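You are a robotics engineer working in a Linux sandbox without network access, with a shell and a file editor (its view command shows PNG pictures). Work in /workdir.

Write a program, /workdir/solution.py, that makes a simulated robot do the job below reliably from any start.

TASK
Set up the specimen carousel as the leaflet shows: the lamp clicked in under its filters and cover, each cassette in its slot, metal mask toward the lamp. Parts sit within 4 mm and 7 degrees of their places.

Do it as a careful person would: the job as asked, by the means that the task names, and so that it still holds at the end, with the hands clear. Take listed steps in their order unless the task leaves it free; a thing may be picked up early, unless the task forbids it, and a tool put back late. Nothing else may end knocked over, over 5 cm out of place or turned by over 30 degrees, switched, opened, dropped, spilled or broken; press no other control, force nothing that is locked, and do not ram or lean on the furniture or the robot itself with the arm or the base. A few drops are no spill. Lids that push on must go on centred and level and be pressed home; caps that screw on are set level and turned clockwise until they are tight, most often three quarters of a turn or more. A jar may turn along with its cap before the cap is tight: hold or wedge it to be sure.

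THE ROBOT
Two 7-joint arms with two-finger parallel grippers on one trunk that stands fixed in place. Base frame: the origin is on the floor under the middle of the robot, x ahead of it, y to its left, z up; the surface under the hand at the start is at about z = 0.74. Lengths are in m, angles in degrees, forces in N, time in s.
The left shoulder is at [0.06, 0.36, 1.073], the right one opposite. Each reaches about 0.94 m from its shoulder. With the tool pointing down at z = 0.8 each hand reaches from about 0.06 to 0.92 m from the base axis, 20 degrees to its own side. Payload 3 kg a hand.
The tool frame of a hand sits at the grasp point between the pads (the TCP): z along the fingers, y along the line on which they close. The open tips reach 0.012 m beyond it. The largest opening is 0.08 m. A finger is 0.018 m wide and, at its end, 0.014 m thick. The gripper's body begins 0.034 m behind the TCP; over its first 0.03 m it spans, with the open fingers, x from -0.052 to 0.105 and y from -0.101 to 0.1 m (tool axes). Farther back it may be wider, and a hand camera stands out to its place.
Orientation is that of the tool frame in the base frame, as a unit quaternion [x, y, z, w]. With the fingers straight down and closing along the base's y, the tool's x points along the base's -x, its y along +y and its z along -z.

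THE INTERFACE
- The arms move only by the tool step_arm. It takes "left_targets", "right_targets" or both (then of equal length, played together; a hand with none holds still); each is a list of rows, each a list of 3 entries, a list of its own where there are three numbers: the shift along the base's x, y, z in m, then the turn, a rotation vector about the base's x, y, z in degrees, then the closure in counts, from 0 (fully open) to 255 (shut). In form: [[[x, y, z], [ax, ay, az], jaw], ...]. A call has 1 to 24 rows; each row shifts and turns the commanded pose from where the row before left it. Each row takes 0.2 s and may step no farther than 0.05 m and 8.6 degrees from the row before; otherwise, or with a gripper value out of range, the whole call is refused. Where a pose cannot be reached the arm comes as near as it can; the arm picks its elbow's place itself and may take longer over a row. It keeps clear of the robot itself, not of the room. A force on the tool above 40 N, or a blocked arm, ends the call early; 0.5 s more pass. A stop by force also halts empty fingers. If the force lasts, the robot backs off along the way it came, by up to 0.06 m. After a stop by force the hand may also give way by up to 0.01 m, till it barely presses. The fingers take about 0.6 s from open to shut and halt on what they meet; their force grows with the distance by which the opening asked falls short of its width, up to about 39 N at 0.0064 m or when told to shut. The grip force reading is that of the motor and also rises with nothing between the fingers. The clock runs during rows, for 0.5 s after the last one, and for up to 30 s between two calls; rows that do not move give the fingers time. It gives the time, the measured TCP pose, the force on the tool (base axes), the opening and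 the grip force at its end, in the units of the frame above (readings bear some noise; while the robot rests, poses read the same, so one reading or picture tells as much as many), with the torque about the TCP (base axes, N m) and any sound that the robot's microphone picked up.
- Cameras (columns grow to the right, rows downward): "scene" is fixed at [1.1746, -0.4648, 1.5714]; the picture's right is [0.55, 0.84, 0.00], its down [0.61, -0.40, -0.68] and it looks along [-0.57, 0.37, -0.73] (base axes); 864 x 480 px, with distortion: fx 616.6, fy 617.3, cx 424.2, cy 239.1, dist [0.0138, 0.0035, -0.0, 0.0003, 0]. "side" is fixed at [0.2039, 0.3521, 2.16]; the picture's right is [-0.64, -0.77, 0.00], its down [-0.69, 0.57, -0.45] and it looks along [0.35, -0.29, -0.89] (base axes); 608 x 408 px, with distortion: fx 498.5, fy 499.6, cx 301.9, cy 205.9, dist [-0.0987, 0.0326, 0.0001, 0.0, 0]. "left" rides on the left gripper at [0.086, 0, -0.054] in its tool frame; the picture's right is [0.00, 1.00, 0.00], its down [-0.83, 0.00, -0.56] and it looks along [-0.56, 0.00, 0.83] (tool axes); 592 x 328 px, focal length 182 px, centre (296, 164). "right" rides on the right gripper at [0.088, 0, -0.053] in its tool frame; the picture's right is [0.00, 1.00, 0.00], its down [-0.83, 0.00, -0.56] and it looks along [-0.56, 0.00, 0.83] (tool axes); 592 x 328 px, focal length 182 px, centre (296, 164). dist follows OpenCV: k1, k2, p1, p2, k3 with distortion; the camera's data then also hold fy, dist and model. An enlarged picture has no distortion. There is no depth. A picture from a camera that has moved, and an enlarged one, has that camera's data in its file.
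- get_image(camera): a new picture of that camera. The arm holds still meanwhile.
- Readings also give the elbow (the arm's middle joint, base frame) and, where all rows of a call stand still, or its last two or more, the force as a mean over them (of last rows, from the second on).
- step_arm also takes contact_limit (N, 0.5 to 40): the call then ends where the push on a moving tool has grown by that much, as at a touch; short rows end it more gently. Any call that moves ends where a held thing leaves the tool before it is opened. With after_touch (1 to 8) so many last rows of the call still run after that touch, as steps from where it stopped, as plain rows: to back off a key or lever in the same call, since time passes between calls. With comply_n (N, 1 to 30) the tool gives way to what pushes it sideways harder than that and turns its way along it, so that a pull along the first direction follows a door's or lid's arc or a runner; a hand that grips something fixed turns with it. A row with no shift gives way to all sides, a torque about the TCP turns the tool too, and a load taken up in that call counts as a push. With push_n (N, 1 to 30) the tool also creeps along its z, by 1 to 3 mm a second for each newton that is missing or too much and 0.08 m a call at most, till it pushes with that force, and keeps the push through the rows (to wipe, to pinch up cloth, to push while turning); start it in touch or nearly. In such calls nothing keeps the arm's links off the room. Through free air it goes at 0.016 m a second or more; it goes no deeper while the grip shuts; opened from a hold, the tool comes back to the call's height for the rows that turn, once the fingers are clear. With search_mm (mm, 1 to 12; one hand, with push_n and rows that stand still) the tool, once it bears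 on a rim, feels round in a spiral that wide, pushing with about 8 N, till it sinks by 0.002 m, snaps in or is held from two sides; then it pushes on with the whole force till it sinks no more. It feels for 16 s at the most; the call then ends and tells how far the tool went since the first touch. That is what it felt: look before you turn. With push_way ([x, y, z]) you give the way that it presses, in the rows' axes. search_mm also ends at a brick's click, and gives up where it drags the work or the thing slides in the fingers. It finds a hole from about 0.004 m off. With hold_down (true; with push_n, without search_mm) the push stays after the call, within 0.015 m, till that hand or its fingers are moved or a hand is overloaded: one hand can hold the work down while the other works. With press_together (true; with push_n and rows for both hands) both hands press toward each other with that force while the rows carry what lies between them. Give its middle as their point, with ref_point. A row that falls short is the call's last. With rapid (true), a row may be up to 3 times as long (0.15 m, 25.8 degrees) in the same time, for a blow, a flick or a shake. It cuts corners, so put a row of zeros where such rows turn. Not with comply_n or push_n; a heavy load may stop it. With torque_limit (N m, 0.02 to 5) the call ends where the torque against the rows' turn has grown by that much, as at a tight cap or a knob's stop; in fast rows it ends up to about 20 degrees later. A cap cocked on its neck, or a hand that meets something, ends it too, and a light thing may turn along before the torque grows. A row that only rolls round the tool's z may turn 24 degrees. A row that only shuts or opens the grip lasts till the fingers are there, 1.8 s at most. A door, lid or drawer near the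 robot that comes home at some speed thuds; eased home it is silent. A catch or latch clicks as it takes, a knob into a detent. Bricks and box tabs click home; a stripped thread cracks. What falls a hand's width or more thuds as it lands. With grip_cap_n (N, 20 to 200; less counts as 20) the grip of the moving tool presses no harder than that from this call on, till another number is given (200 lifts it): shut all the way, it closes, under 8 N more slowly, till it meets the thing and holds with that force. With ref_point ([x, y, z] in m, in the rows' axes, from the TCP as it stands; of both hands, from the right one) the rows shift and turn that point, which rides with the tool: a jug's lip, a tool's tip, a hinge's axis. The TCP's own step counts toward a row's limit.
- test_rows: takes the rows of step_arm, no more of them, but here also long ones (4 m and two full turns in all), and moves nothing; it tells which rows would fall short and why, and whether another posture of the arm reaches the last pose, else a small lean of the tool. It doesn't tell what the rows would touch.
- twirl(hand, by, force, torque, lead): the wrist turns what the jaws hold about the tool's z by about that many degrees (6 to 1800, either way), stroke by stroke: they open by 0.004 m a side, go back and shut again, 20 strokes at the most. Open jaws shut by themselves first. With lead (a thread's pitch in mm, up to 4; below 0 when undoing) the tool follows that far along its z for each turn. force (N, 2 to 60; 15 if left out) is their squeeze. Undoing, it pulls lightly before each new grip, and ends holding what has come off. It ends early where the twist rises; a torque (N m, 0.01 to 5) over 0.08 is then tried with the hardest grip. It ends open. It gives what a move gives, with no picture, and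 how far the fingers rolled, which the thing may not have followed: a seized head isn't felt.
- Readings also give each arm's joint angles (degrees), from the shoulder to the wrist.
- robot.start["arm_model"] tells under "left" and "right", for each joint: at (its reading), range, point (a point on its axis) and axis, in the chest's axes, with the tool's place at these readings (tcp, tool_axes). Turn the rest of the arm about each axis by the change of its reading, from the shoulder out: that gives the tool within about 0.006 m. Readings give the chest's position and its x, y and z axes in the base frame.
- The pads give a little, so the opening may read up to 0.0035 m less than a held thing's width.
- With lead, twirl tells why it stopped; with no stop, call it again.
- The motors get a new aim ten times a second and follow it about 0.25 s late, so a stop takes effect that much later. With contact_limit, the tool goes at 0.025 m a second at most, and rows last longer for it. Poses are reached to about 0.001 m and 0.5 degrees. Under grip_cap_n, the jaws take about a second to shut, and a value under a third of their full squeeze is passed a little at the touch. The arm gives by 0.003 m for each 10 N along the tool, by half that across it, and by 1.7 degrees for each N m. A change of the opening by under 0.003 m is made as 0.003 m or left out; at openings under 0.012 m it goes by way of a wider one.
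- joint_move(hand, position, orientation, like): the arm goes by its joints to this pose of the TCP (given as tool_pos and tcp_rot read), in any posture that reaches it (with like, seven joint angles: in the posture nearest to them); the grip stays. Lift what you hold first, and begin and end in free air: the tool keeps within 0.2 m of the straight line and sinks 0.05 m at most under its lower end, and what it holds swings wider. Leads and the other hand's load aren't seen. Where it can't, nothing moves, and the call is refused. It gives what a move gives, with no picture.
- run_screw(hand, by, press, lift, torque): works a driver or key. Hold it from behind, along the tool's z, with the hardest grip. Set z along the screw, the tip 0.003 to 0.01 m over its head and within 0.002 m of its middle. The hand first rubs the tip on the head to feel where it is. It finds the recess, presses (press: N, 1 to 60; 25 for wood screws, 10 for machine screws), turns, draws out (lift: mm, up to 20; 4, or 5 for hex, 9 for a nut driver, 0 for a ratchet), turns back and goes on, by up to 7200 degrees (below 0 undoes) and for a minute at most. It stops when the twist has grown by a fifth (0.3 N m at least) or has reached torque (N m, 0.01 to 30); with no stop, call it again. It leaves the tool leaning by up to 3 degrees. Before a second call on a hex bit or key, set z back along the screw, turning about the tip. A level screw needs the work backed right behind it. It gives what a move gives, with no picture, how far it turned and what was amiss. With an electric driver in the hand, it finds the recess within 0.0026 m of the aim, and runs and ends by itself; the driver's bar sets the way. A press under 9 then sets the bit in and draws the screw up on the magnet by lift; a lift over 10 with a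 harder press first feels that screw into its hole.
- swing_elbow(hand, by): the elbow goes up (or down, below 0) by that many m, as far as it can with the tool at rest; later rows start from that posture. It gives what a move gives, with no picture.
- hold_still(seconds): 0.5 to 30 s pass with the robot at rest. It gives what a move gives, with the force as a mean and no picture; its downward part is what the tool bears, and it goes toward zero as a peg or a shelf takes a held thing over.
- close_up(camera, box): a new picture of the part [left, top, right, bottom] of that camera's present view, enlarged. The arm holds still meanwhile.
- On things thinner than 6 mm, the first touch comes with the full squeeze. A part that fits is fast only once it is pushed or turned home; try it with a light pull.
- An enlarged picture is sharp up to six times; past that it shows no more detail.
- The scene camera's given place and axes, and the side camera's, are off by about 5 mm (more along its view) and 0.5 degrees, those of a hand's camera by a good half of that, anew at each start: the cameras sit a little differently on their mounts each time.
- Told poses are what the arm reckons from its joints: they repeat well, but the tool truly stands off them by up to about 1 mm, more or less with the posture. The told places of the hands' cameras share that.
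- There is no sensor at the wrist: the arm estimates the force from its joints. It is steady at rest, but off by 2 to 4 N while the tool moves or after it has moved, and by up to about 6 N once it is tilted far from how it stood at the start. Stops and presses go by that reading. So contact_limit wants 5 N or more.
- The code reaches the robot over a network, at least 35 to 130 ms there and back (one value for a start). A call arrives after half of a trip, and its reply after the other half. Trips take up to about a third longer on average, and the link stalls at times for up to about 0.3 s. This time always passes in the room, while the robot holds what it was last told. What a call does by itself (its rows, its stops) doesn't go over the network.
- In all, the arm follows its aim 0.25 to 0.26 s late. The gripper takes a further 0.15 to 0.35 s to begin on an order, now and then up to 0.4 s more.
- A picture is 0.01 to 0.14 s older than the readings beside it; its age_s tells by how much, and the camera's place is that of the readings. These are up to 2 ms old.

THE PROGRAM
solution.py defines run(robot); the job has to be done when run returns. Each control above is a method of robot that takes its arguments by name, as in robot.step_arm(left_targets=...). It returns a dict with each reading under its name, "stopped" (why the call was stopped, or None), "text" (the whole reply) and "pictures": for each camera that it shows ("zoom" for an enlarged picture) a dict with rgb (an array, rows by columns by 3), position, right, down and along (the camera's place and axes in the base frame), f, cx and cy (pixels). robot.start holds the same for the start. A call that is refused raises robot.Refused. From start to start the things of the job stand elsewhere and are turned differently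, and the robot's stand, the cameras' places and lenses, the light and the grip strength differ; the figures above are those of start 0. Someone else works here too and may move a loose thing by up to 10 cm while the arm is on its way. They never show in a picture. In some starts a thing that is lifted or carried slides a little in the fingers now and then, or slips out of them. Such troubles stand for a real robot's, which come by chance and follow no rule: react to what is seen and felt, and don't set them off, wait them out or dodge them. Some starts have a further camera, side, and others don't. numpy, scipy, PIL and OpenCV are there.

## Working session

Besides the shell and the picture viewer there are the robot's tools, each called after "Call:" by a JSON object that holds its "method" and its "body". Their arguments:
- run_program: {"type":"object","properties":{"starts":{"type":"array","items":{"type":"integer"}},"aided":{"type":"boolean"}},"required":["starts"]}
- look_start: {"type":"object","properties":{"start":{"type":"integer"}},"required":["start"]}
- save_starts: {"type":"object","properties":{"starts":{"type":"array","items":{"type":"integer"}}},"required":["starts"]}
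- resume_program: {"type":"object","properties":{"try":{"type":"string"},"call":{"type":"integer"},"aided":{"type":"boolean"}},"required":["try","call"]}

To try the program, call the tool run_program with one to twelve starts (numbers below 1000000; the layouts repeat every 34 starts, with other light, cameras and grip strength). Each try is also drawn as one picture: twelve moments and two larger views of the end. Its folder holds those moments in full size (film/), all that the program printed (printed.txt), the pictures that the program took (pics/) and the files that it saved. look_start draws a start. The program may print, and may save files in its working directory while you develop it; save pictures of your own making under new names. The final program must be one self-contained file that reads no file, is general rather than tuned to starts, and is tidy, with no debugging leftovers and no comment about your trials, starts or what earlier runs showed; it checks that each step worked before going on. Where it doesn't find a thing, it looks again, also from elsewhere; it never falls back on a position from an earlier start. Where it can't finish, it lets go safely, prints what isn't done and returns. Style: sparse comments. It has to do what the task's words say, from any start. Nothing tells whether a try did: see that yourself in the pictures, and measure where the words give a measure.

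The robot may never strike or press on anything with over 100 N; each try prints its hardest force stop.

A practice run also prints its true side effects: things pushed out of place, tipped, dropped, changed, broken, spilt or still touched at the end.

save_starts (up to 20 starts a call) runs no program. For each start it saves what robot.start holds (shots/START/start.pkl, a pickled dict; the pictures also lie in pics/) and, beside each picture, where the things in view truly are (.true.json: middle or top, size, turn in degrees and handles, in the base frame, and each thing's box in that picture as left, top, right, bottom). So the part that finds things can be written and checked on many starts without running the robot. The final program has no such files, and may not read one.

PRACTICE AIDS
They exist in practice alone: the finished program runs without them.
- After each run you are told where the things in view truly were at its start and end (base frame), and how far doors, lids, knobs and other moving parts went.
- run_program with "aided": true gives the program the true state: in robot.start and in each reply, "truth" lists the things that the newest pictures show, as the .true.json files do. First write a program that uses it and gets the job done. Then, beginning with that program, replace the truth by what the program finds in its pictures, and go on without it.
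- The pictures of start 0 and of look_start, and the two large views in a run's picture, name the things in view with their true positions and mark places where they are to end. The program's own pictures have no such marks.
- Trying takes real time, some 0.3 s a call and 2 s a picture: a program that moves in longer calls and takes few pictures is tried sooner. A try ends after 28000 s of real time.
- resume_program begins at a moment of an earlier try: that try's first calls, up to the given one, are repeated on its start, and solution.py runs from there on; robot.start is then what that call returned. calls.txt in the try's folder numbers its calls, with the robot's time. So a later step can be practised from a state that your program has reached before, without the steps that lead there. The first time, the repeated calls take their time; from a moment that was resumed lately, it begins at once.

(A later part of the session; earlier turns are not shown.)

```bash
cd /workdir && cat src/a_geometry.py src/b_arm.py
```

```text
"""Sets up the light-fastness carousel as its leaflet shows.

Every thing is a small solid model that is fitted to enlarged pictures of the hand cameras. One hand picks a
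lying cassette and passes it to the other, which holds it by its tab and lines it up with its slot by sight.
"""
import heapq
import itertools

import cv2
import numpy as np
from scipy.spatial.transform import Rotation

MM = 0.001
TABLE = 0.74
X, Y, Z = np.eye(3)
CUBE = np.array(list(itertools.product((-1, 1), repeat=3)))
RANDOM = np.random.default_rng(1)


class Trouble(Exception):
    """A step didn't work; the caller looks again and retries."""


# ---------------------------------------------------------------- poses and boxes

def unit(v):
    return v / (np.linalg.norm(v, axis=-1, keepdims=True) + 1e-12)


def size(v):
    return np.linalg.norm(v, axis=-1)


def pose(place=(0, 0, 0), axes=np.eye(3)):
    place, axes = np.asarray(place, float), np.asarray(axes, float)
    T = np.zeros(np.broadcast_shapes(place.shape[:-1], axes.shape[:-2]) + (4, 4))
    T[..., :3, :3], T[..., :3, 3], T[..., 3, 3] = axes, place, 1
    return T


def spin(vector):
    vector = np.asarray(vector, float)
    return Rotation.from_rotvec(vector.reshape(-1, 3)).as_matrix().reshape(vector.shape + (3,))


def turn(axis, degrees):
    return pose(axes=spin(np.radians(degrees)[..., None] * axis))


def twist(v):
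    return pose(v[..., :3], spin(v[..., 3:]))


def untwist(T):
    return np.r_[T[:3, 3], Rotation.from_matrix(T[:3, :3]).as_rotvec()]


def inverse(T):
    back = np.swapaxes(T[..., :3, :3], -1, -2)
    return pose(-(back @ T[..., :3, 3:])[..., 0], back)


def apply(T, points):
    return np.asarray(points) @ np.swapaxes(T[..., :3, :3], -1, -2) + (T[..., None, :3, 3] if T.ndim > 2 else T[:3, 3])


def aligned(z, x):
    """Axes with the given z, and with x as near to the given one as can be."""
    z = unit(np.asarray(z, float))
    y = unit(np.cross(z, x))
    return np.stack(np.broadcast_arrays(np.cross(y, z), y, z), -1)


def angle(a, b):
    return np.degrees(np.arccos(np.clip((unit(a) * unit(b)).sum(-1), -1, 1)))


def apart(A, B, at=(0, 0, 0)):
    """How far a point (m) and the axes (degrees) of two poses differ."""
    return size(apply(A, at) - apply(B, at)), np.degrees(size(untwist(inverse(A) @ B)[3:]))


def differ(A, B, gap, tilt, at=(0, 0, 0)):
    return bool(np.any(np.array(apart(A, B, at)) > (gap, tilt)))


def heading(degrees):
    a = np.radians(degrees)
    return np.stack([np.cos(a), np.sin(a), 0 * a], -1)


def azimuth(v):
    return np.degrees(np.arctan2(v[..., 1], v[..., 0]))


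def box(x, y, z):
    """A box from its ranges in mm (a number stands for +/-), as the map of the cube [-1, 1] onto it."""
    low, high = np.array([(-r, r) if np.isscalar(r) else r for r in (x, y, z)]).T * MM
    return pose((low + high) / 2, np.diag(high - low) / 2)[None]


def drum(radius, z, sides=4):
    return turn(Z, np.arange(sides) * 180 / sides) @ box(radius, radius * np.tan(np.pi / 2 / sides), z)


def join(*groups):
    return np.concatenate([np.reshape(g, (-1, 4, 4)) for g in groups] + [np.zeros((0, 4, 4))])


def gaps(A, B):
    """Separating-axis distance of the boxes A[i] and B[i]; below zero they overlap."""
    ha, hb = np.linalg.norm(A[:, :3, :3], axis=1), np.linalg.norm(B[:, :3, :3], axis=1)
    back = np.swapaxes(A[:, :3, :3] / ha[:, None], 1, 2)
    R = back @ (B[:, :3, :3] / hb[:, None])
    t = (back @ (B - A)[:, :3, 3:])[..., 0]
    C = np.abs(R)
    faces = np.maximum(np.abs(t) - ha - (C * hb[:, None]).sum(2),
                       np.abs((R * t[..., None]).sum(1)) - hb - (C * ha[..., None]).sum(1))
    i, j = [1, 2, 0], [2, 0, 1]
    edges = (np.abs(t[:, j, None] * R[:, i] - t[:, i, None] * R[:, j]) - ha[:, i, None] * C[:, j]
             - ha[:, j, None] * C[:, i] - hb[:, None, i] * C[:, :, j] - hb[:, None, j] * C[:, :, i])
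    edges = np.where(C < 0.998, edges / np.sqrt(np.maximum(1 - R * R, 1e-3)), -1)
    return np.maximum(faces.max(1), edges.max((1, 2)))


def clearance(movers, fixed, enough=0.03):
    """For each set of boxes in movers (n, k, 4, 4): its least distance from the fixed boxes."""
    least = np.full(len(movers), enough)
    span = np.abs(movers[..., :3, :3]).sum(-1) + enough
    low, high = movers[..., :3, 3] - span, movers[..., :3, 3] + span
    span = np.abs(fixed[:, :3, :3]).sum(-1)
    lows, highs = fixed[:, :3, 3] - span, fixed[:, :3, 3] + span
    near = (low.min(0, initial=9)[:, None] < highs) & (high.max(0, initial=-9)[:, None] > lows)
    k, m = np.nonzero(near.all(-1))
    n, pair = np.nonzero(((low[:, k] < highs[m]) & (high[:, k] > lows[m])).all(-1))
    np.minimum.at(least, n, gaps(movers[n, k[pair]], fixed[m[pair]]))
    return least


def hidden(eye, points, boxes, slack=0.7 * MM):
    """Which points have a box between them and the eye."""
    if not len(boxes) or not len(points):
        return np.zeros(len(points), bool)
    back = np.linalg.inv(boxes)
    start = apply(back, eye[None])
    way = apply(back, points) - start
    way = np.where(np.abs(way) < 1e-9, 1e-9, way)
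    a, b = (-1 - start) / way, (1 - start) / way
    enter, leave = np.minimum(a, b).max(2), np.maximum(a, b).min(2)
    length = size(points - eye)
    return ((enter > 0) & ((np.minimum(leave, 1) - enter) * length > slack)).any(0)


# ---------------------------------------------------------------- the arms

FULL_OPENING = 0.08
TIP = 12 * MM
PALM = join(box(20, 103, (-100, -34)), box((-52, -28), 16, (-88, -44)), box((71, 110), 13, (-88, -49)),
            box((25, 85), 6, (-98, -70)))
WRIST = join(box(50, 50, (-275, -100)), turn(Z, 45) @ box(95, 45, (-150, -100)))
TABLE_TOP = box((100, 1400), 1200, (0, 1000 * TABLE))


def fingers(opening, stroke=0):
    y = opening / 2 / MM
    one = join(box(9, (y - stroke / MM, y + 14.2), (-5, 12)), box(10, (y + 9, y + 21), (-14, -5)),
               box(10.5, (y + 13, y + 27), (-34, -14)))
    return join(one, turn(Z, 180) @ one)


def hand_boxes(opening):
    return join(fingers(opening), PALM)


class Chain:
    """Kinematics of one arm."""

    def __init__(self, model, chest):
        self.zero = np.radians(model["at"])
        self.low, self.high = np.radians(np.array(model["range"]) + [6, -6]).T
        self.low[3] = np.radians(38)
        self.points = apply(chest, model["point"])
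        self.axes = unit(np.array(model["axis"]) @ chest[:3, :3].T)
        self.tool = chest @ pose(model["tcp"], aligned(model["tool_axes"][2], model["tool_axes"][0]))
        self.skew = np.array([np.cross(np.eye(3), a) for a in self.axes])
        self.shunned = []

    def forward(self, q):
        """Tool poses, and the points and axes of the joints, for postures q (n, 7)."""
        R, shift = np.eye(3)[None], np.zeros((1, 3))
        points, axes = np.empty((2, len(q), 7, 3))
        for j, K in enumerate(self.skew):
            points[:, j], axes[:, j] = R @ self.points[j] + shift, R @ self.axes[j]
            a = (q[:, j] - self.zero[j])[:, None, None]
            R = R @ (np.eye(3) + np.sin(a) * K + (1 - np.cos(a)) * (K @ K))
            shift = points[:, j] - R @ self.points[j]
        return pose(shift, R) @ self.tool, points, axes

    def solve(self, goals, near=None):
        """Postures for the tool poses, and which of them reach. With near, they follow on from those."""
        if near is None:
            q = np.radians([0., 10, 0, 115, 0, 55, 0])[None].repeat(len(goals), 0)
            q[:, 0] = np.radians(azimuth(goals[:, :3, 3] - 0.2 * goals[:, :3, 2] - self.points[0])) * self.axes[0, 2]
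        else:
            q = np.array(np.broadcast_to(near, (len(goals), 7)))
        free = np.ones_like(q)
        middle = (self.low[6] + self.high[6]) / 2
        for step in range(0 if near is None else 22, 40):
            tool, points, axes = self.forward(q)
            D = goals[:, :3, :3] @ np.swapaxes(tool[:, :3, :3], 1, 2)
            axis = (D - np.swapaxes(D, 1, 2))[:, [2, 0, 1], [1, 2, 0]]
            swing = unit(axis) * np.arctan2(size(axis), np.trace(D, axis1=1, axis2=2) - 1)[:, None]
            error = np.c_[goals[:, :3, 3] - tool[:, :3, 3], 0.3 * swing]
            if step == 0:
                q[:, 6] = (swing * axes[:, 6]).sum(1)
                continue
            J = np.concatenate([np.cross(axes, tool[:, None, :3, 3] - points), 0.3 * axes], 2)
            Jw = J * free[..., None]
            pull = -q * [0, 0, 0.4, 0, 0.05, 0, 0] * free * (step < 22)
            gain = np.linalg.solve(np.swapaxes(J, 1, 2) @ Jw + 2e-4 * np.eye(6),
                                   (error - (J * pull[..., None]).sum(1))[..., None])
            move = pull + (Jw @ gain)[..., 0]
            q = q + move / np.maximum(1, np.abs(move).max(1, keepdims=True) / 0.35)
            wrapped = (q[:, 6] - middle + np.pi) % (2 * np.pi) + middle - np.pi
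            free = np.where((q < self.low) | (q > self.high), 0.01, 1.0)
            q = np.clip(q, self.low, self.high)
            if step < 14:
                q[:, 6], free[:, 6] = wrapped, 1
        return q, size(error) < 0.4 * MM

    def strain(self, q):
        """Grows near the joints' limits, a straight elbow, an elbow swung far out, and postures that have failed."""
        room = np.degrees(np.minimum(q - self.low, self.high - q))
        return ((np.maximum(0, 1 - room / 15) ** 2).sum(-1) + 0.5 * q[..., 2] ** 2
                + sum(2 * np.exp(-size((q - failed) / 0.3) ** 2) for failed in self.shunned))

    def limbs(self, q):
        tool, points, axes = self.forward(q)

        def limb(a, b, across, half):
            axes_ = aligned(b - a, across)
            extent = np.stack(np.broadcast_arrays(*half, size(b - a) / 2 + 0.055), -1)
            return pose((a + b) / 2, axes_ * extent[:, None])[:, None]

        return np.concatenate([tool[:, None] @ WRIST,
                               limb(points[:, 1], points[:, 3], axes[:, 3], (0.09, 0.07)),
                               limb(points[:, 3], points[:, 5], axes[:, 5], (0.09, 0.06)),
                               limb(points[:, 5], tool[:, :3, 3] - 0.207 * tool[:, :3, 2], axes[:, 5], (0.06, 0.06))],
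                              1)


class Arm:
    """One arm with its gripper: its readings, its moves, and what it holds."""

    def __init__(self, robot, name):
        self.robot, self.name = robot, name
        self.side = 1 if name == "left" else -1
        start = robot.start
        x, _, z = start["chest axes"]
        self.chain = Chain(start["arm_model"][name], pose(start["chest position"], aligned(z, x)))
        self.rest = self.chain.solve(pose([[0.36, 0.5 * self.side, 1.16]], aligned(-Z, -X)))[0][0]
        self.jaw, self.shut = 0, False
        self.other = self.held = self.grip = self.width = None
        self.read(start)
        self.camera = Camera(robot, name, self)

    def read(self, reply):
        self.tool = pose(reply[self.name + "_tool_pos"], Rotation.from_quat(reply[self.name + "_tcp_rot"]).as_matrix())
        self.q = np.radians(reply[self.name + "_joint angles"])
        self.opening = reply[self.name + "_opening"]
        if self.held:
            self.held.pose = self.tool @ self.grip

    def hold(self, part):
        self.held, self.grip, self.width = part, inverse(self.tool) @ part.pose, self.opening

    def boxes(self, q=None, rigid=None):
        """The boxes of the arm and of what rides on its tool (the hand and its load), for each of the postures q."""
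        q = self.q[None] if q is None else q
        if rigid is None:
            rigid = join(hand_boxes(self.opening), self.grip @ self.held.shape.boxes if self.held else [])
        return np.concatenate([self.chain.forward(q)[0][:, None] @ rigid, self.chain.limbs(q)], 1)

    def route(self, goal, fixed, margin=0.02):
        """Postures that lead to the goal by moves that are straight in the joints and stay clear; or None."""
        ends = np.array([self.q, goal])
        tools = self.chain.forward(ends)[0]
        lifts = [pose(Z * up + X * back) @ tools for up, back in ((0.06, 0), (0.12, -0.03), (0.22, -0.08))]
        above, reached = self.chain.solve(join(*lifts), np.tile(ends, (3, 1)))
        rests = self.rest[None].repeat(2, 0)
        rests[:, 6] = ends[:, 6]
        between = self.q + RANDOM.random((12, 7)) * (goal - self.q) - RANDOM.random((12, 1)) * [0, 0.5, 0, 0, 0, 0, 0]
        nodes = np.concatenate([ends, above[reached], rests, between])
        room = np.minimum(margin, 0.7 * clearance(self.boxes(ends), fixed))

        def free(a, b):
            share = np.linspace(0, 1, int(np.abs(nodes[a] - nodes[b]).max() / 0.04) + 3)[:, None]
            q = nodes[a] + share * (nodes[b] - nodes[a])
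            path = self.chain.forward(q)[0][:, :3, 3]
            bulge = size(path - path[0] - share * (path[-1] - path[0])).max()
            if bulge > 0.18 or path[:, 2].min() < path[[0, -1], 2].min() - 0.04:
                return False
            needed = np.minimum(margin, (room + 0.1 * size(path[:, None] - tools[:, :3, 3])).min(1))
            return (clearance(self.boxes(q), fixed) >= needed)[1:].all()

        def cost(a, b):
            return 0 if a == b else 0.7 + np.abs(nodes[a] - nodes[b]).max()

        queue, done = [(0, 0, [0])], set()
        while queue:
            _, spent, trail = heapq.heappop(queue)
            here = trail[-1]
            if here in done or (here and not free(trail[-2], here)):
                continue
            if here == 1:
                return nodes[trail[1:]]
            done.add(here)
            for k in set(range(len(nodes))) - done:
                heapq.heappush(queue, (spent + cost(here, k) + cost(k, 1), spent + cost(here, k), trail + [k]))
        return None

    def call(self, control, **arguments):
        try:
            reply = control(**arguments)
        except self.robot.Refused as refusal:
            raise Trouble(f"the {self.name} arm refused a move: {refusal}")
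        self.other.read(reply)
        self.read(reply)
        return reply

    def play(self, rows, **options):
        return self.call(self.robot.step_arm, **{self.name + "_targets": rows}, **options)

    def pause(self, rows=1, **options):
        return self.play([[[0, 0, 0], [0, 0, 0], self.jaw]] * rows, **options)

    def check(self, reply, goal=None):
        """Raises Trouble if the load is gone or the tool didn't get to its goal."""
        if self.held and reply["stopped"] and goal is not None:
            self.pause(3)
        if self.held and abs(self.opening - self.width) > max(4 * MM, 0.15 * self.width):
            part, self.held = self.held, None
            part.lose()
            raise Trouble(f"the {part.name} slipped out of the {self.name} hand")
        if goal is not None and differ(goal, self.tool, 8 * MM, 4):
            self.chain.shunned.append(self.chain.solve(goal[None], self.q)[0][0])
            raise Trouble(f"the {self.name} arm fell short: {reply['stopped'] or 'out of reach'}")

    def through(self, tools, **options):
        """Plays the rows that lead through these poses, of which the first is the present one."""
        shifts = np.diff(tools[:, :3, 3], axis=0)
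        swings = Rotation.from_matrix((tools[1:] @ inverse(tools[:-1]))[:, :3, :3]).as_rotvec(degrees=True)
        rows = [[shift, swing, self.jaw] for shift, swing in zip(shifts.tolist(), swings.tolist())]
        for done in range(0, len(rows), 24):
            reply = self.play(rows[done:done + 24], **options)
            if reply["stopped"]:
                break
        return reply

    def line(self, goal, step=0.03, touch=None, must=None):
        """Moves the tool straight to a pose. With touch (N) it ends at a contact, which is no Trouble unless it must
        get there."""
        shift, swing = (goal - self.tool)[:3, 3], untwist(goal @ inverse(self.tool))[3:]
        share = np.linspace(0, 1, int(max(size(shift) / step, np.degrees(size(swing)) / 7)) + 2)[:, None]
        tools = pose(self.tool[:3, 3] + share * shift, spin(share * swing) @ self.tool[:3, :3])
        reply = self.through(tools, **({"contact_limit": touch} if touch else {}))
        self.check(reply, goal if must or not touch else None)
        return reply

    def shift(self, by, **options):
        return self.line(pose(by) @ self.tool, **options)

    def swing_to(self, q):
        """Goes to a posture by the joints; where that is refused, by rows along the same way."""
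        goal = self.chain.forward(q[None])[0][0]
        try:
            reply = self.call(self.robot.joint_move, hand=self.name, position=goal[:3, 3].tolist(),
                              orientation=Rotation.from_matrix(goal[:3, :3]).as_quat().tolist(),
                              like=np.degrees(q).tolist())
        except Trouble:
            path = self.chain.forward(np.linspace(self.q, q, 41))[0][:, :3, 3]
            count = int(max(np.abs(q - self.q).sum() / 0.14, 40 * size(np.diff(path, axis=0)).max() / 0.035)) + 2
            reply = self.through(self.chain.forward(np.linspace(self.q, q, count))[0])
        self.check(reply, goal)

    def set_jaws(self, opening):
        jaw = int(np.clip(round(255 * (1 - opening / FULL_OPENING)), 0, 255))
        self.shut = False
        if jaw != self.jaw or abs(self.opening - opening) > 3 * MM:
            self.jaw = jaw
            self.pause()

    def grasp(self, width):
        """Shuts the fingers as far as their full force needs; whether they met something of that width."""
        self.set_jaws(width - 11 * MM if width > 24 * MM else 0)
        self.shut = True
        return -4 * MM < self.opening - width < 3 * MM

    def release(self, room=4 * MM):
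        self.held = None
        self.set_jaws(self.opening + 2 * room + MM)
```

```bash
cd /workdir && cat src/c_shapes.py src/d_camera.py
```

```text
# ---------------------------------------------------------------- colours and shapes

# hue (degrees), saturation and value of each paint, as corners of a trapezoid
ANY = (-2, -1, 400, 401)
PAINTS = {
    "red": ((340, 349, 368, 375), (0.35, 0.55, 2, 3), (0.15, 0.25, 2, 3)),
    "orange": ((8, 14, 32, 38), (0.35, 0.55, 2, 3), (0.3, 0.45, 2, 3)),
    "yellow": ((36, 42, 58, 70), (0.3, 0.5, 2, 3), (0.25, 0.4, 2, 3)),
    "green": ((85, 100, 145, 160), (0.15, 0.35, 2, 3), (0.1, 0.18, 2, 3)),
    "teal": ((160, 172, 192, 202), (0.2, 0.4, 2, 3), (0.12, 0.22, 2, 3)),
    "blue": ((208, 217, 238, 248), (0.3, 0.48, 2, 3), (0.08, 0.16, 2, 3)),
    "purple": ((248, 260, 290, 305), (0.2, 0.4, 2, 3), (0.1, 0.18, 2, 3)),
    "pink": ((305, 318, 345, 353), (0.12, 0.24, 0.6, 0.72), (0.3, 0.45, 2, 3)),
    "black": (ANY, (-2, -1, 0.3, 0.5), (-2, -1, 0.3, 0.45)),
    "ink": (ANY, (-2, -1, 0.15, 0.3), (-2, -1, 0.45, 0.62)),
    "metal": (ANY, (-2, -1, 0.16, 0.4), (0.25, 0.45, 2, 3)),
    "white": (ANY, (-2, -1, 0.2, 0.45), (0.3, 0.5, 2, 3)),
    "amber": ((335, 378, 408, 425), (0.08, 0.3, 2, 3), (0.1, 0.2, 2, 3)),
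    "sky": ((180, 192, 222, 240), (0.1, 0.25, 2, 3), (0.15, 0.3, 2, 3)),
}
PAINT = {name: k for k, name in enumerate(PAINTS)}


def paint_table():
    """How well each colour, at 6 bits a channel, matches each paint."""
    rgb = (np.indices((64, 64, 64)).reshape(3, 1, -1).T + 0.5) / 64
    hue, saturation, value = cv2.cvtColor(rgb.astype(np.float32), cv2.COLOR_RGB2HSV)[:, 0].T

    def band(x, corners):
        return np.interp(x, corners, [0, 1, 1, 0])

    return np.array([np.maximum(band(hue, h), band(hue + 360, h)) * band(saturation, s) * band(value, v)
                     for h, s, v in PAINTS.values()], np.float32)


MATCH = paint_table()
ALIKE = MATCH @ MATCH.T > 0.1 * np.minimum.outer(MATCH.sum(1), MATCH.sum(1))


class Solid:
    """An upright prism of one paint: its boxes, and points along its edges with the two faces that meet there."""

    def __init__(self, paint, corners, z, boxes, spacing=3):
        self.paint, self.boxes = PAINT[paint], boxes
        corners = np.c_[corners, np.zeros(len(corners))]
        ends = np.roll(corners, -1, 0)
        normals = np.cross(unit(ends - corners), Z)
        rows = []

        def edge(a, b, first, second):
            count = max(1, int(size(b - a) / spacing))
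            rows.extend([(a + (b - a) * (k + 0.5) / count) * MM, unit(b - a), first, second] for k in range(count))

        for k, (a, b) in enumerate(zip(corners, ends)):
            edge(a + z[1] * Z, b + z[1] * Z, Z, normals[k])
            edge(a + z[0] * Z, b + z[0] * Z, -Z, normals[k])
            if z[1] - z[0] > 2:
                edge(a + z[0] * Z, a + z[1] * Z, normals[k - 1], normals[k])
        self.edges = np.array(rows)
        self.crease = np.zeros(len(rows), bool)

    def moved(self, T):
        self.boxes = T @ self.boxes
        self.edges = self.edges @ T[:3, :3].T
        self.edges[:, 0] += T[:3, 3]
        return self


def block(paint, x, y, z, **options):
    (x0, x1), (y0, y1) = [(-r, r) if np.isscalar(r) else r for r in (x, y)]
    return Solid(paint, [(x0, y0), (x1, y0), (x1, y1), (x0, y1)], z, box(x, y, z), **options)


def cylinder(paint, radius, z, **options):
    facets = int(np.clip(2 * radius, 24, 64))
    corners = radius * heading(np.arange(facets) * 360 / facets)[:, :2]
    return Solid(paint, corners, z, drum(radius * 0.93, z), **options)


def rim(paint, radius, z, up=1, outward=1):
    """The outer (or inner) edge of a round face that looks up (or down)."""
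    face = cylinder(paint, radius, (z, z))
    face.edges = face.edges[face.edges[:, 2, 2] == up] * [[1], [1], [1], [outward]]
    face.crease, face.boxes = np.ones(len(face.edges), bool), join()
    return face


def spots(paint, normal, x, y, z, weight=1):
    """Points (mm) where a paint shows, on a face with that normal (zero: from all sides)."""
    points = np.array(list(itertools.product(*map(np.atleast_1d, (x, y, z)))), float) * MM
    return paint, points, np.broadcast_to(normal, points.shape), weight


def ring_spots(paint, radius, z, count=6, outward=0, up=0, arc=(0, 360), weight=1):
    ways = heading(np.arange(*arc, 360 / count))
    points = np.concatenate([radius * ways + height * Z for height in np.atleast_1d(z)]) * MM
    return paint, points, np.tile(outward * ways + up * Z, (np.size(z), 1)), weight


def placed(T, group):
    paint, points, normals, weight = group
    return paint, apply(T, points), normals @ T[:3, :3].T, weight


def spread(shift, swing):
    """Leeway for a pose: mm along the axes and degrees about them."""
    return np.r_[np.broadcast_to(shift, 3) * MM, np.radians(np.broadcast_to(swing, 3))]


FREE = spread(8, 10)
NEARBY = spread(1.5, 3)
UPRIGHT = spread((10, 10, 0.1), (0.02, 0.02, 10))
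LEVEL = spread((10, 10, 0.8), (0.2, 0.2, 10))
HELD = spread((2, 0.5, 2), (5, 4, 3))
FROM_ABOVE = pose(axes=aligned(-Z, X))
GRIP = [("tool", float, (4, 4)), ("width", float), ("spare", float), ("cost", float), ("seats", bool)]
ROUND = dict.fromkeys(range(0, 180, 30), 0)
TOP_LEANS = {0: 0, -10: 0.15, 10: 0.15, -20: 0.5, 20: 0.5, -30: 1.5, 30: 1.5}
SIDE_LEANS = {side * (90 + lean): (lean / 28) ** 2 for side in (-1, 1) for lean in (-45, -30, -15, 0, 15, 30)}


def grips(width, heights, depths, leans, turns, seats=False, thickness=0):
    """Ways to hold a part across its axis, the tips going some mm past it. Each choice is given with its cost.
    On a flat part of that thickness, the tips have only so much to spare."""
    choices = np.array(list(itertools.product(*[c.items() for c in (heights, depths, leans, turns, {0: 0, 180: 0})])))
    height, depth, lean, about, flip = choices[..., 0].T
    found = np.zeros(len(choices), GRIP)
    found["spare"] = np.minimum(6, depth + thickness / 2 - 1.5 if thickness else 6) * MM
    depth = depth + (thickness > 0) * width / 2 * np.abs(np.sin(np.radians(about)))
    found["tool"] = (turn(Z, about) @ pose(height[:, None] * MM * Z) @ turn(Y, lean) @ FROM_ABOVE @ turn(Z, flip)
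                     @ pose((depth[:, None] * MM - TIP) * Z))
    found["width"], found["cost"], found["seats"] = width * MM, choices[..., 1].sum(1), seats
    return found


class Shape:
    """Solids for the fine fit, and groups of spots for the search; the first group's paint gives it away.

    A way to rest is its share, the tilt of the z axis and its spread (degrees), and the middle's heights (mm).
    """

    def __init__(self, solids, groups, rests, height, holds=(), is_round=False):
        self.boxes = join(*[s.boxes for s in solids])
        self.edges = np.concatenate([s.edges for s in solids])
        self.crease = np.concatenate([s.crease for s in solids])
        self.paints = np.concatenate([np.full(len(s.edges), s.paint) for s in solids])
        self.painted = [(s.paint, s.boxes) for s in solids]
        self.groups, self.rests, self.height = groups, rests, height * MM
        self.telling = [row for group in groups for row in group if row[0] == groups[0][0][0]]
        self.middle = Z * self.height / 2
        self.flips = pose(self.middle) @ turn(np.r_[[Z], np.eye(3)], np.array([0, 180, 180, 180])) @ pose(-self.middle)
        self.corners = apply(self.boxes, CUBE).reshape(-1, 3)
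        self.radius = size(self.corners - self.middle).max()
        self.grips = np.concatenate([np.zeros(0, GRIP)] + [
            found[clearance(found["tool"][:, None] @ hand_boxes(found["width"][0] + 3 * MM), self.boxes) > 0]
            for found in holds])
        self.is_round, self.upright, self.reversible = is_round, len(rests) == 1, False
        self.leeway = UPRIGHT if self.upright else FREE
        self.variants = join() if self.upright else join(self.flips[:, None] @ pose(np.arange(-48, 49, 2)[:, None] * MM * Z))
        self.standing, self.guises, self.underlay = self, [self], 0
        self.turns = turn(Z, np.arange(0, 360, 30 if is_round else 360))
        self.laid = pose()[None] if is_round else pose(4.5 * MM * Z) @ turn(Y, np.array([-90, 90])) @ pose(-self.middle)


def cassette_shape(colour):
    solids = [block("metal", 2.8, 15.5, (0.5, 19.2)), block("metal", 2.8, 18.75, (19.2, 97.7)),
              block(colour, (2.8, 3.3), 16.9, (22, 96.5)), block(colour, (-3.3, -2.8), 16.9, (22, 96.5)),
              block("metal", (2.8, 5.25), 18.75, (48.2, 71.6)), block(colour, 5.45, 12.8, (96.5, 112))]
    back, front = -X, X
    faces = [[spots(colour, back, -3.3, (-13, 13), z), spots(colour, front, 3.3, (-13, 13), z)]
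             for z in ((25, 34, 43), (75, 83, 92))]
    faces += [[spots(colour, back, -3.3, (-10, 10), (52, 68)), spots("metal", front, 5.3, (-10, 10), (52, 68))]]
    groups = faces + [[spots("metal", back, -2.8, y, (25, 47, 69, 92)), spots("metal", front, 2.8, y, (26, 42, 75, 92))]
                      for y in (-18, 18)]
    groups += [[spots(colour, 0 * X, 0, (-9, 9), (100, 109))],
               [spots("metal", back, -2.8, (-11, 11), (3, 18)), spots("metal", front, 2.8, (-11, 11), (3, 18))]]
    tab = [[spots(colour, Z, (-3, 3), (-10, 0, 10), 112)], [spots("metal", Z, 0, (-16.5, 16.5), 97.7)]]
    if colour != "blue":
        groups += [[spots("no " + colour, side, 3.3 * side[0], y, z) for side in (back, front)
                    for y, z in (((-17, 17), 104), (0, (12, 118)))]]
        tab += [[spots("no " + colour, Z, 0, (-22, 22), 112)]]
    depths, rolls = {-0.5: 2.5, 1.5: 1, 3.5: 0.3, 7: 0}, {0: 0, -10: 0.5, 10: 0.5}
    holds = [grips(25.6, {106.5: 0}, {5.5: 0}, TOP_LEANS, {0: 0}, seats=True),
             grips(37.5, {z: ((z - 50) / 35) ** 2 for z in range(23, 96, 9)}, depths, SIDE_LEANS, rolls, thickness=5.6),
             grips(31, {2: 2.5, 8: 1.5}, depths, SIDE_LEANS, rolls, thickness=5.6),
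             grips(25.6, {109: 1.5}, {-2: 2, 1: 0.5, 4: 0}, SIDE_LEANS, rolls, thickness=10)]
    shape = Shape(solids, groups, [(0.75, 90, 9, (6, 28)), (0.25, 55, 30, (15, 70))], 112, holds)
    if colour == "blue":
        shape.guises.append(Shape(solids, groups[3:] + faces, shape.rests, 112))  # on a blue tray its metal tells
    shape.standing = Shape(solids[1:], tab + faces, [(1, 0, 0, (57, 62))], 112)
    shape.standing.leeway, shape.standing.variants = spread((10, 10, 3), (3, 3, 10)), shape.flips[[0, 3]]
    shape.guises.append(shape.standing)
    return shape


def filter_shape(colour, radius, height):
    solids = [cylinder(colour, radius - 0.9, (7.3, height - 8)),
              cylinder("metal", radius, (0, 7.3)), cylinder("metal", radius, (height - 8, height))]
    solids += [rim("white", r, z, up, outward) for r, outward in ((radius, 1), (radius - 2.1, -1))
               for z, up in ((0, -1), (height, 1))]
    groups = [[ring_spots(colour, radius * 0.6, np.linspace(22, height - 22, 3), 4)],
              [ring_spots("no white", radius - 6, z, 6, up=up) for z, up in ((0, -1), (height, 1))],
              [ring_spots("no " + colour, radius + 4, (7, height), 6)] * (colour == "amber")
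              + [ring_spots("metal", radius - 1.2, (7, height - 7), 8, outward=1)]]
    groups += [[ring_spots("white", radius - 1.2, z, 12, up=up, arc=(a, a + 120)) for z, up in ((0, -1), (height, 1))]
               + [ring_spots("metal", radius, (3.5, height - 3.5), 6, outward=1, arc=(a, a + 120), weight=0.2)]
               for a in (0, 120, 240)]
    holds = [grips(2 * radius - 1, {height - 7: 0}, {7: 0}, {0: 0, -15: 0.8, 15: 0.8}, ROUND, seats=True),
             grips(2 * radius - 1.5, {height / 2: 0}, {8: 0}, SIDE_LEANS, ROUND)]
    rests = [(0.7, 0, 1, height / 2 + np.array([0, 6])), (0.1, 180, 1, (height / 2,) * 2),
             (0.2, 90, 6, (radius, radius + 10))]
    shape = Shape(solids, groups, rests, height, holds, is_round=True)
    shape.reversible = True
    return shape


def lamp_shape():
    solids = [cylinder("white", 8.8, (0, 19.6)), cylinder("white", 7.75, (86, 92)), cylinder("white", 7.95, (71, 80)),
              rim("white", 7.5, 92)]
    groups = [[ring_spots("white", 4, 90, 6)], [ring_spots("white", 6, 19, 6)],
              [ring_spots("no white", 12, 92, 8)], [ring_spots("no white", 14, 17, 8)],
              [ring_spots("no white", 7.5, 83, 8, outward=1), ring_spots("no white", 9, (40, 60), 4, weight=0.3)]]
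    holds = [grips(15.5, {85: 0}, {7: 0}, {0: 0, -15: 0.8, 15: 0.8}, ROUND, seats=True),
             grips(17.6, {10: 0}, {6: 0}, SIDE_LEANS, ROUND)]
    shape = Shape(solids, groups, [(0.7, 0, 1, (50, 52)), (0.3, 90, 6, (9, 20))], 92, holds, is_round=True)
    shape.boxes = join(shape.boxes, drum(5, (20, 71), 2))
    return shape


def cover_shape():
    solids = [cylinder("metal", 21.2, (0, 9)), cylinder("metal", 26.6, (9, 12)), cylinder("black", 10.8, (12, 28))]
    groups = [[ring_spots("black", 8, (20, 27), 6)]]
    groups += [[ring_spots("metal", r, 12, 9, up=1, arc=(a, a + 120)) for r in (17, 24)] for a in (0, 120, 240)]
    holds = [grips(21.6, {22: 0}, {5.5: 0}, {0: 0, -12: 0.8, 12: 0.8}, ROUND, seats=True),
             grips(53.2, {9: 0}, {5: 0}, dict.fromkeys(range(90, 271, 30), 0), ROUND)]
    return Shape(solids, groups, [(0.8, 0, 3, (14, 20)), (0.2, 120, 40, (14, 28))], 28, holds, is_round=True)


SLOT_RADIUS = 76
SLOTS = [turn(Z, 20 + 40 * k) @ pose((SLOT_RADIUS * MM, 0, 0)) for k in range(9)]


def carousel_shape():
    solids = [block("black", 6.6, 19.05, (34, 50)).moved(T) for T in SLOTS]
    solids += [cylinder("metal", 93.4, (27, 34), spacing=8), cylinder("white", 12.5, (42, 57.8)),
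               cylinder("metal", 20.3, (34, 42.5))]
    groups = [[spots("red", 0 * X, (87, 93), (-3, 3), 38)],
              [placed(T, spots("black", 0 * X, 0, (-14, 0, 14), 46)) for T in SLOTS],
              [ring_spots("metal", 50, 34, 9), ring_spots("metal", 79, 36, 9), ring_spots("metal", 11, 58, 4)]]
    shape = Shape(solids, groups, [(1, 0, 0, (29, 29))], 58)
    shape.boxes = join(shape.boxes, drum(75, (0, 28)))
    return shape


RACK_SLOTS = [pose((x * MM, y * MM, 0)) for x in (-75, 0, 75) for y in (-85, 0, 85)]
RACK_STANDS = join([T @ pose(5 * MM * Z) @ turn(Z, a) for T in RACK_SLOTS for a in (-90, 90)])


def rack_shape():
    solids = [block("blue", 120, 130, (0, 8), spacing=6)]
    solids += [block("blue", 19, 6.5, (19, 20)).moved(T) for T in RACK_SLOTS]
    sides = [[(x, y) for y in range(-110, 111, 44)] for x in (-114, 114)]
    sides += [[(x, y) for x in range(-100, 101, 40)] for y in (-124, 124)]
    groups = [[spots("blue", 0 * X, x, y, 5) for side in sides for x, y in side]]
    groups += [[spots("metal", 0 * X, x * 1.11, y * 1.1, 3) for x, y in side] for side in sides]
    shape = Shape(solids, groups, [(1, 0, 0, (10, 10))], 20)
    rims = [turn(Z, a) @ box(x, (y - 3, y), (0, 9)) for a, x, y in ((0, 120, 130), (90, 130, 120), (180, 120, 130),
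                                                                    (270, 130, 120))]
    shape.boxes = join(box(120, 130, (0, 5)), *rims, *[T @ box(19, 6.6, (5, 20)) for T in RACK_SLOTS])
    shape.painted, shape.underlay = [], 1 + len(rims)
    return shape


def leaflet_shape():
    board = pose((0, -96.5 * MM, 0)) @ turn(X, 60)
    plan, view = board @ pose((0.1, 0.047, 0)), board @ pose((-0.103, 0.045, 0))
    solids = [block("metal", 210, (0, 301), (-2, 0), spacing=12).moved(board),
              cylinder("ink", 33.5, (0, 0.2)).moved(plan)]
    groups = [[placed(plan, ring_spots("ink", 20, 0, 8, up=1))], [placed(view, ring_spots("ink", 22, 0, 8, up=1))],
              [placed(plan, ring_spots("no ink", 42, 0, 10, up=1))], [placed(view, ring_spots("no ink", 50, 0, 8, up=1))],
              [placed(board, spots("no ink", Z, (-185, -30, 25, 185), (20, 70), 0))],
              [placed(plan, ring_spots("metal", 8, 0, 4, up=1))]]
    shape = Shape(solids, groups, [(1, 0, 0, (132, 132))], 264)
    shape.painted = [(paint, solids[0].boxes) for paint in PAINT.values()]
    shape.boxes = join(board @ box(210, (0, 301), (-45, -1)), box(210, (-50, 98), (0, 60)),
                       box(210, (5, 70), (0, 170)))
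    return shape


class Part:
    """A thing, and for a part its seat on the carousel, how deep that is (mm) and the push (N) that it takes."""

    def __init__(self, name, shape, seat=None, mouth=0, push=7):
        self.name, self.shape = name, shape
        self.seat, self.mouth, self.push = seat, mouth * MM, push
        self.pose, self.sure, self.seated = None, False, False
        self.last_seen, self.misses, self.ghosts = None, [], []

    def place(self, at):
        """Takes a new pose; what a part's symmetry leaves open is kept as it was."""
        up = Z if self.pose is None or abs(at[2, 2]) > 0.9 else self.pose[:3, 2]
        if self.shape.reversible and at[:3, 2] @ up < 0:
            at = at @ self.shape.flips[1]
        if self.shape.is_round and self.pose is not None:
            at = pose(at[:3, 3], aligned(at[:3, 2], self.pose[:3, 0] + 1e-6))
        self.pose, self.sure = at, True
        self.last_seen = self.middle

    def lose(self):
        self.last_seen, self.pose, self.sure = self.middle, None, False

    def off(self, at, gap, tilt):
        """Whether it is farther than that (m, degrees) from a pose."""
        away, turned = apart(at, self.pose, self.shape.middle)
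        return away > gap or (angle(at[:3, 2], self.pose[:3, 2]) if self.shape.is_round else turned) > tilt

    @property
    def stands(self):
        return angle(self.pose[:3, 2], Z) < 12

    @property
    def looks(self):
        return self.shape.standing if self.stands else self.shape

    @property
    def middle(self):
        return apply(self.pose, self.shape.middle)

    @property
    def boxes(self):
        return join() if self.pose is None else self.pose @ self.shape.boxes
# ---------------------------------------------------------------- pictures

def picture_pose(picture):
    return pose(picture["position"], aligned(picture["along"], picture["right"]))


def colour_codes(rgb):
    level = np.minimum(rgb, 255).astype(np.int32) >> 2
    return level[..., 0] << 12 | level[..., 1] << 6 | level[..., 2]


class View:
    """A pinhole picture of things about `distance` away, with the boxes of the robot that stood in it."""

    def __init__(self, rgb, told, f, centre, camera, blockers, distance):
        self.rgb, self.told, self.f, self.centre = rgb, told, f, np.asarray(centre)
        self.camera, self.blockers = camera, blockers
        self.shrink = min(1, distance / f / (1.1 * MM))
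        self.maps, self.codes = {}, None

    @property
    def pose(self):
        return self.told @ self.camera.offset

    @property
    def eye(self):
        return self.pose[:3, 3]

    def project(self, points):
        local = (points - self.eye) @ self.pose[:3, :3]
        return self.centre + self.f * local[..., :2] / np.maximum(local[..., 2:], 1e-3)

    def holds(self, pixels, border=2):
        return ((pixels > border) & (pixels < np.array(self.rgb.shape[1::-1]) - 1 - border)).all(-1)

    def rays(self, pixels):
        return np.c_[(pixels - self.centre) / self.f, np.ones(len(pixels))] @ self.pose[:3, :3].T

    def colours(self, pixels):
        u, v = np.float32(pixels[..., 0]), np.float32(pixels[..., 1])
        return cv2.remap(self.rgb, u, v, cv2.INTER_LINEAR, borderMode=cv2.BORDER_REPLICATE) * self.camera.gain

    def paint_map(self, paint):
        """Where a paint shows, softened and at about a millimetre a pixel."""
        if self.codes is None:
            small = cv2.resize(self.rgb, None, fx=self.shrink, fy=self.shrink, interpolation=cv2.INTER_AREA)
            self.codes = colour_codes(small * np.float32(self.camera.gain))
        if paint.startswith("no "):
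            return 255 - self.paint_map(paint[3:])
        if paint not in self.maps:
            match = MATCH[PAINT[paint]][self.codes]
            if paint == "white":
                light = np.uint8((self.codes >> 12) * 4)
                proud = cv2.morphologyEx(light, cv2.MORPH_TOPHAT, np.ones((27, 27)))
                usual = np.median(np.r_[light[match > 0.8], 150])
                match = match * np.clip((proud - 14.0) / 22, 0, 1) * np.clip(2.5 * light / usual - 2, 0.55, 1)
            if paint in ("metal", "white"):
                match = cv2.dilate(match, np.ones((3, 3)))
            self.maps[paint] = np.uint8(255 * cv2.GaussianBlur(match, (0, 0), 1.2))
        return self.maps[paint]

    def cover(self, boxes):
        """Which pixels of the paint maps these boxes take up."""
        mask = np.zeros(self.paint_map("metal").shape, np.uint8)
        for corners in apply(boxes, CUBE):
            if ((corners - self.eye) @ self.pose[:3, 2]).min() > 0.01:
                pixels = np.clip((self.project(corners) + 0.5) * self.shrink - 0.5, -2e4, 2e4)
                cv2.fillConvexPoly(mask, cv2.convexHull(np.int32(np.round(pixels))), 1)
        return mask > 0


class Camera:
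    """A hand camera. Its told pose is put right by offset, and its colours by gain."""

    def __init__(self, robot, name, arm):
        self.robot, self.name, self.arm = robot, name, arm
        first = robot.start["pictures"][name]
        self.mount = inverse(arm.tool) @ picture_pose(first)
        self.f, self.centre = first["f"], np.array([first["cx"], first["cy"]])
        self.extent = np.array(first["rgb"].shape[1::-1])
        self.offset, self.gain = np.eye(4), np.ones(3)

    def enlarge(self, corner, width):
        extent = np.round(self.extent * np.clip(width / self.extent[0], 1 / 6, 1))
        corner = np.clip(np.round(corner), 0, self.extent - extent)
        frame = [int(v) for v in (*corner, *(corner + extent))]
        return self.robot.close_up(camera=self.name, box=frame)["pictures"]["zoom"]

    def shoot(self, points, blockers):
        """An enlarged view that holds the points."""
        local = apply(inverse(self.arm.tool @ self.mount), points)
        pixels = np.clip(self.centre + self.f * local[:, :2] / np.maximum(local[:, 2:], 0.02), 0, self.extent)
        share = np.clip((np.ptp(pixels, axis=0) / self.extent).max() * 1.1 + 0.03, 1 / 6, 1)
        tile = self.enlarge((pixels.min(0) + pixels.max(0) - share * self.extent) / 2, share * self.extent[0])
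        return View(tile["rgb"], picture_pose(tile), tile["f"], (tile["cx"] - 0.5, tile["cy"] - 0.5), self, blockers,
                    local[:, 2].mean())

    def panorama(self, blockers, zoom=3):
        """The part of the picture that the hand leaves free, pieced together from enlarged ones."""
        step = self.extent // zoom - 2
        whole = self.robot.get_image(camera=self.name)["pictures"][self.name]["rgb"]
        f, centre = zoom * self.f, zoom * self.centre - 0.5
        tiles = []
        for row, column in itertools.product(range(2), range(3)):
            left, top = corner = step * (column, row)
            tile = self.enlarge(corner - 1, self.extent[0] / zoom)
            scale = f / tile["f"]
            shift = centre - scale * np.array([tile["cx"] - 0.5, tile["cy"] - 0.5]) - corner * zoom
            piece = cv2.warpAffine(tile["rgb"], np.c_[scale * np.eye(2), shift], (step * zoom).tolist(),
                                   flags=cv2.INTER_CUBIC, borderMode=cv2.BORDER_REPLICATE)
            exposure = whole[top:top + step[1], left:left + step[0]].mean((0, 1)) / piece.mean((0, 1))
            tiles.append(np.clip(piece * exposure, 0, 255).astype(np.uint8))
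        rgb = np.vstack([np.hstack(tiles[:3]), np.hstack(tiles[3:])])
        return View(rgb, picture_pose(tile), f, centre, self, blockers, 0.42)

    def balance(self, views):
        """Sets the gain so that the table is grey."""
        if not views:
            return
        grid = np.array(list(itertools.product(np.arange(0.3, 0.9, 0.01), np.arange(-0.5, 0.5, 0.01), [TABLE])))
        self.gain = np.ones(3)
        seen = np.concatenate([v.colours(v.project(grid)[None])[0][v.holds(v.project(grid))] for v in views]) + 1
        tint = seen / seen.mean(1, keepdims=True)
        grey = np.median(tint[(np.ptp(tint, axis=1) < 0.4) & (seen.mean(1) > 70)], 0)
        self.gain = 1 / grey
```

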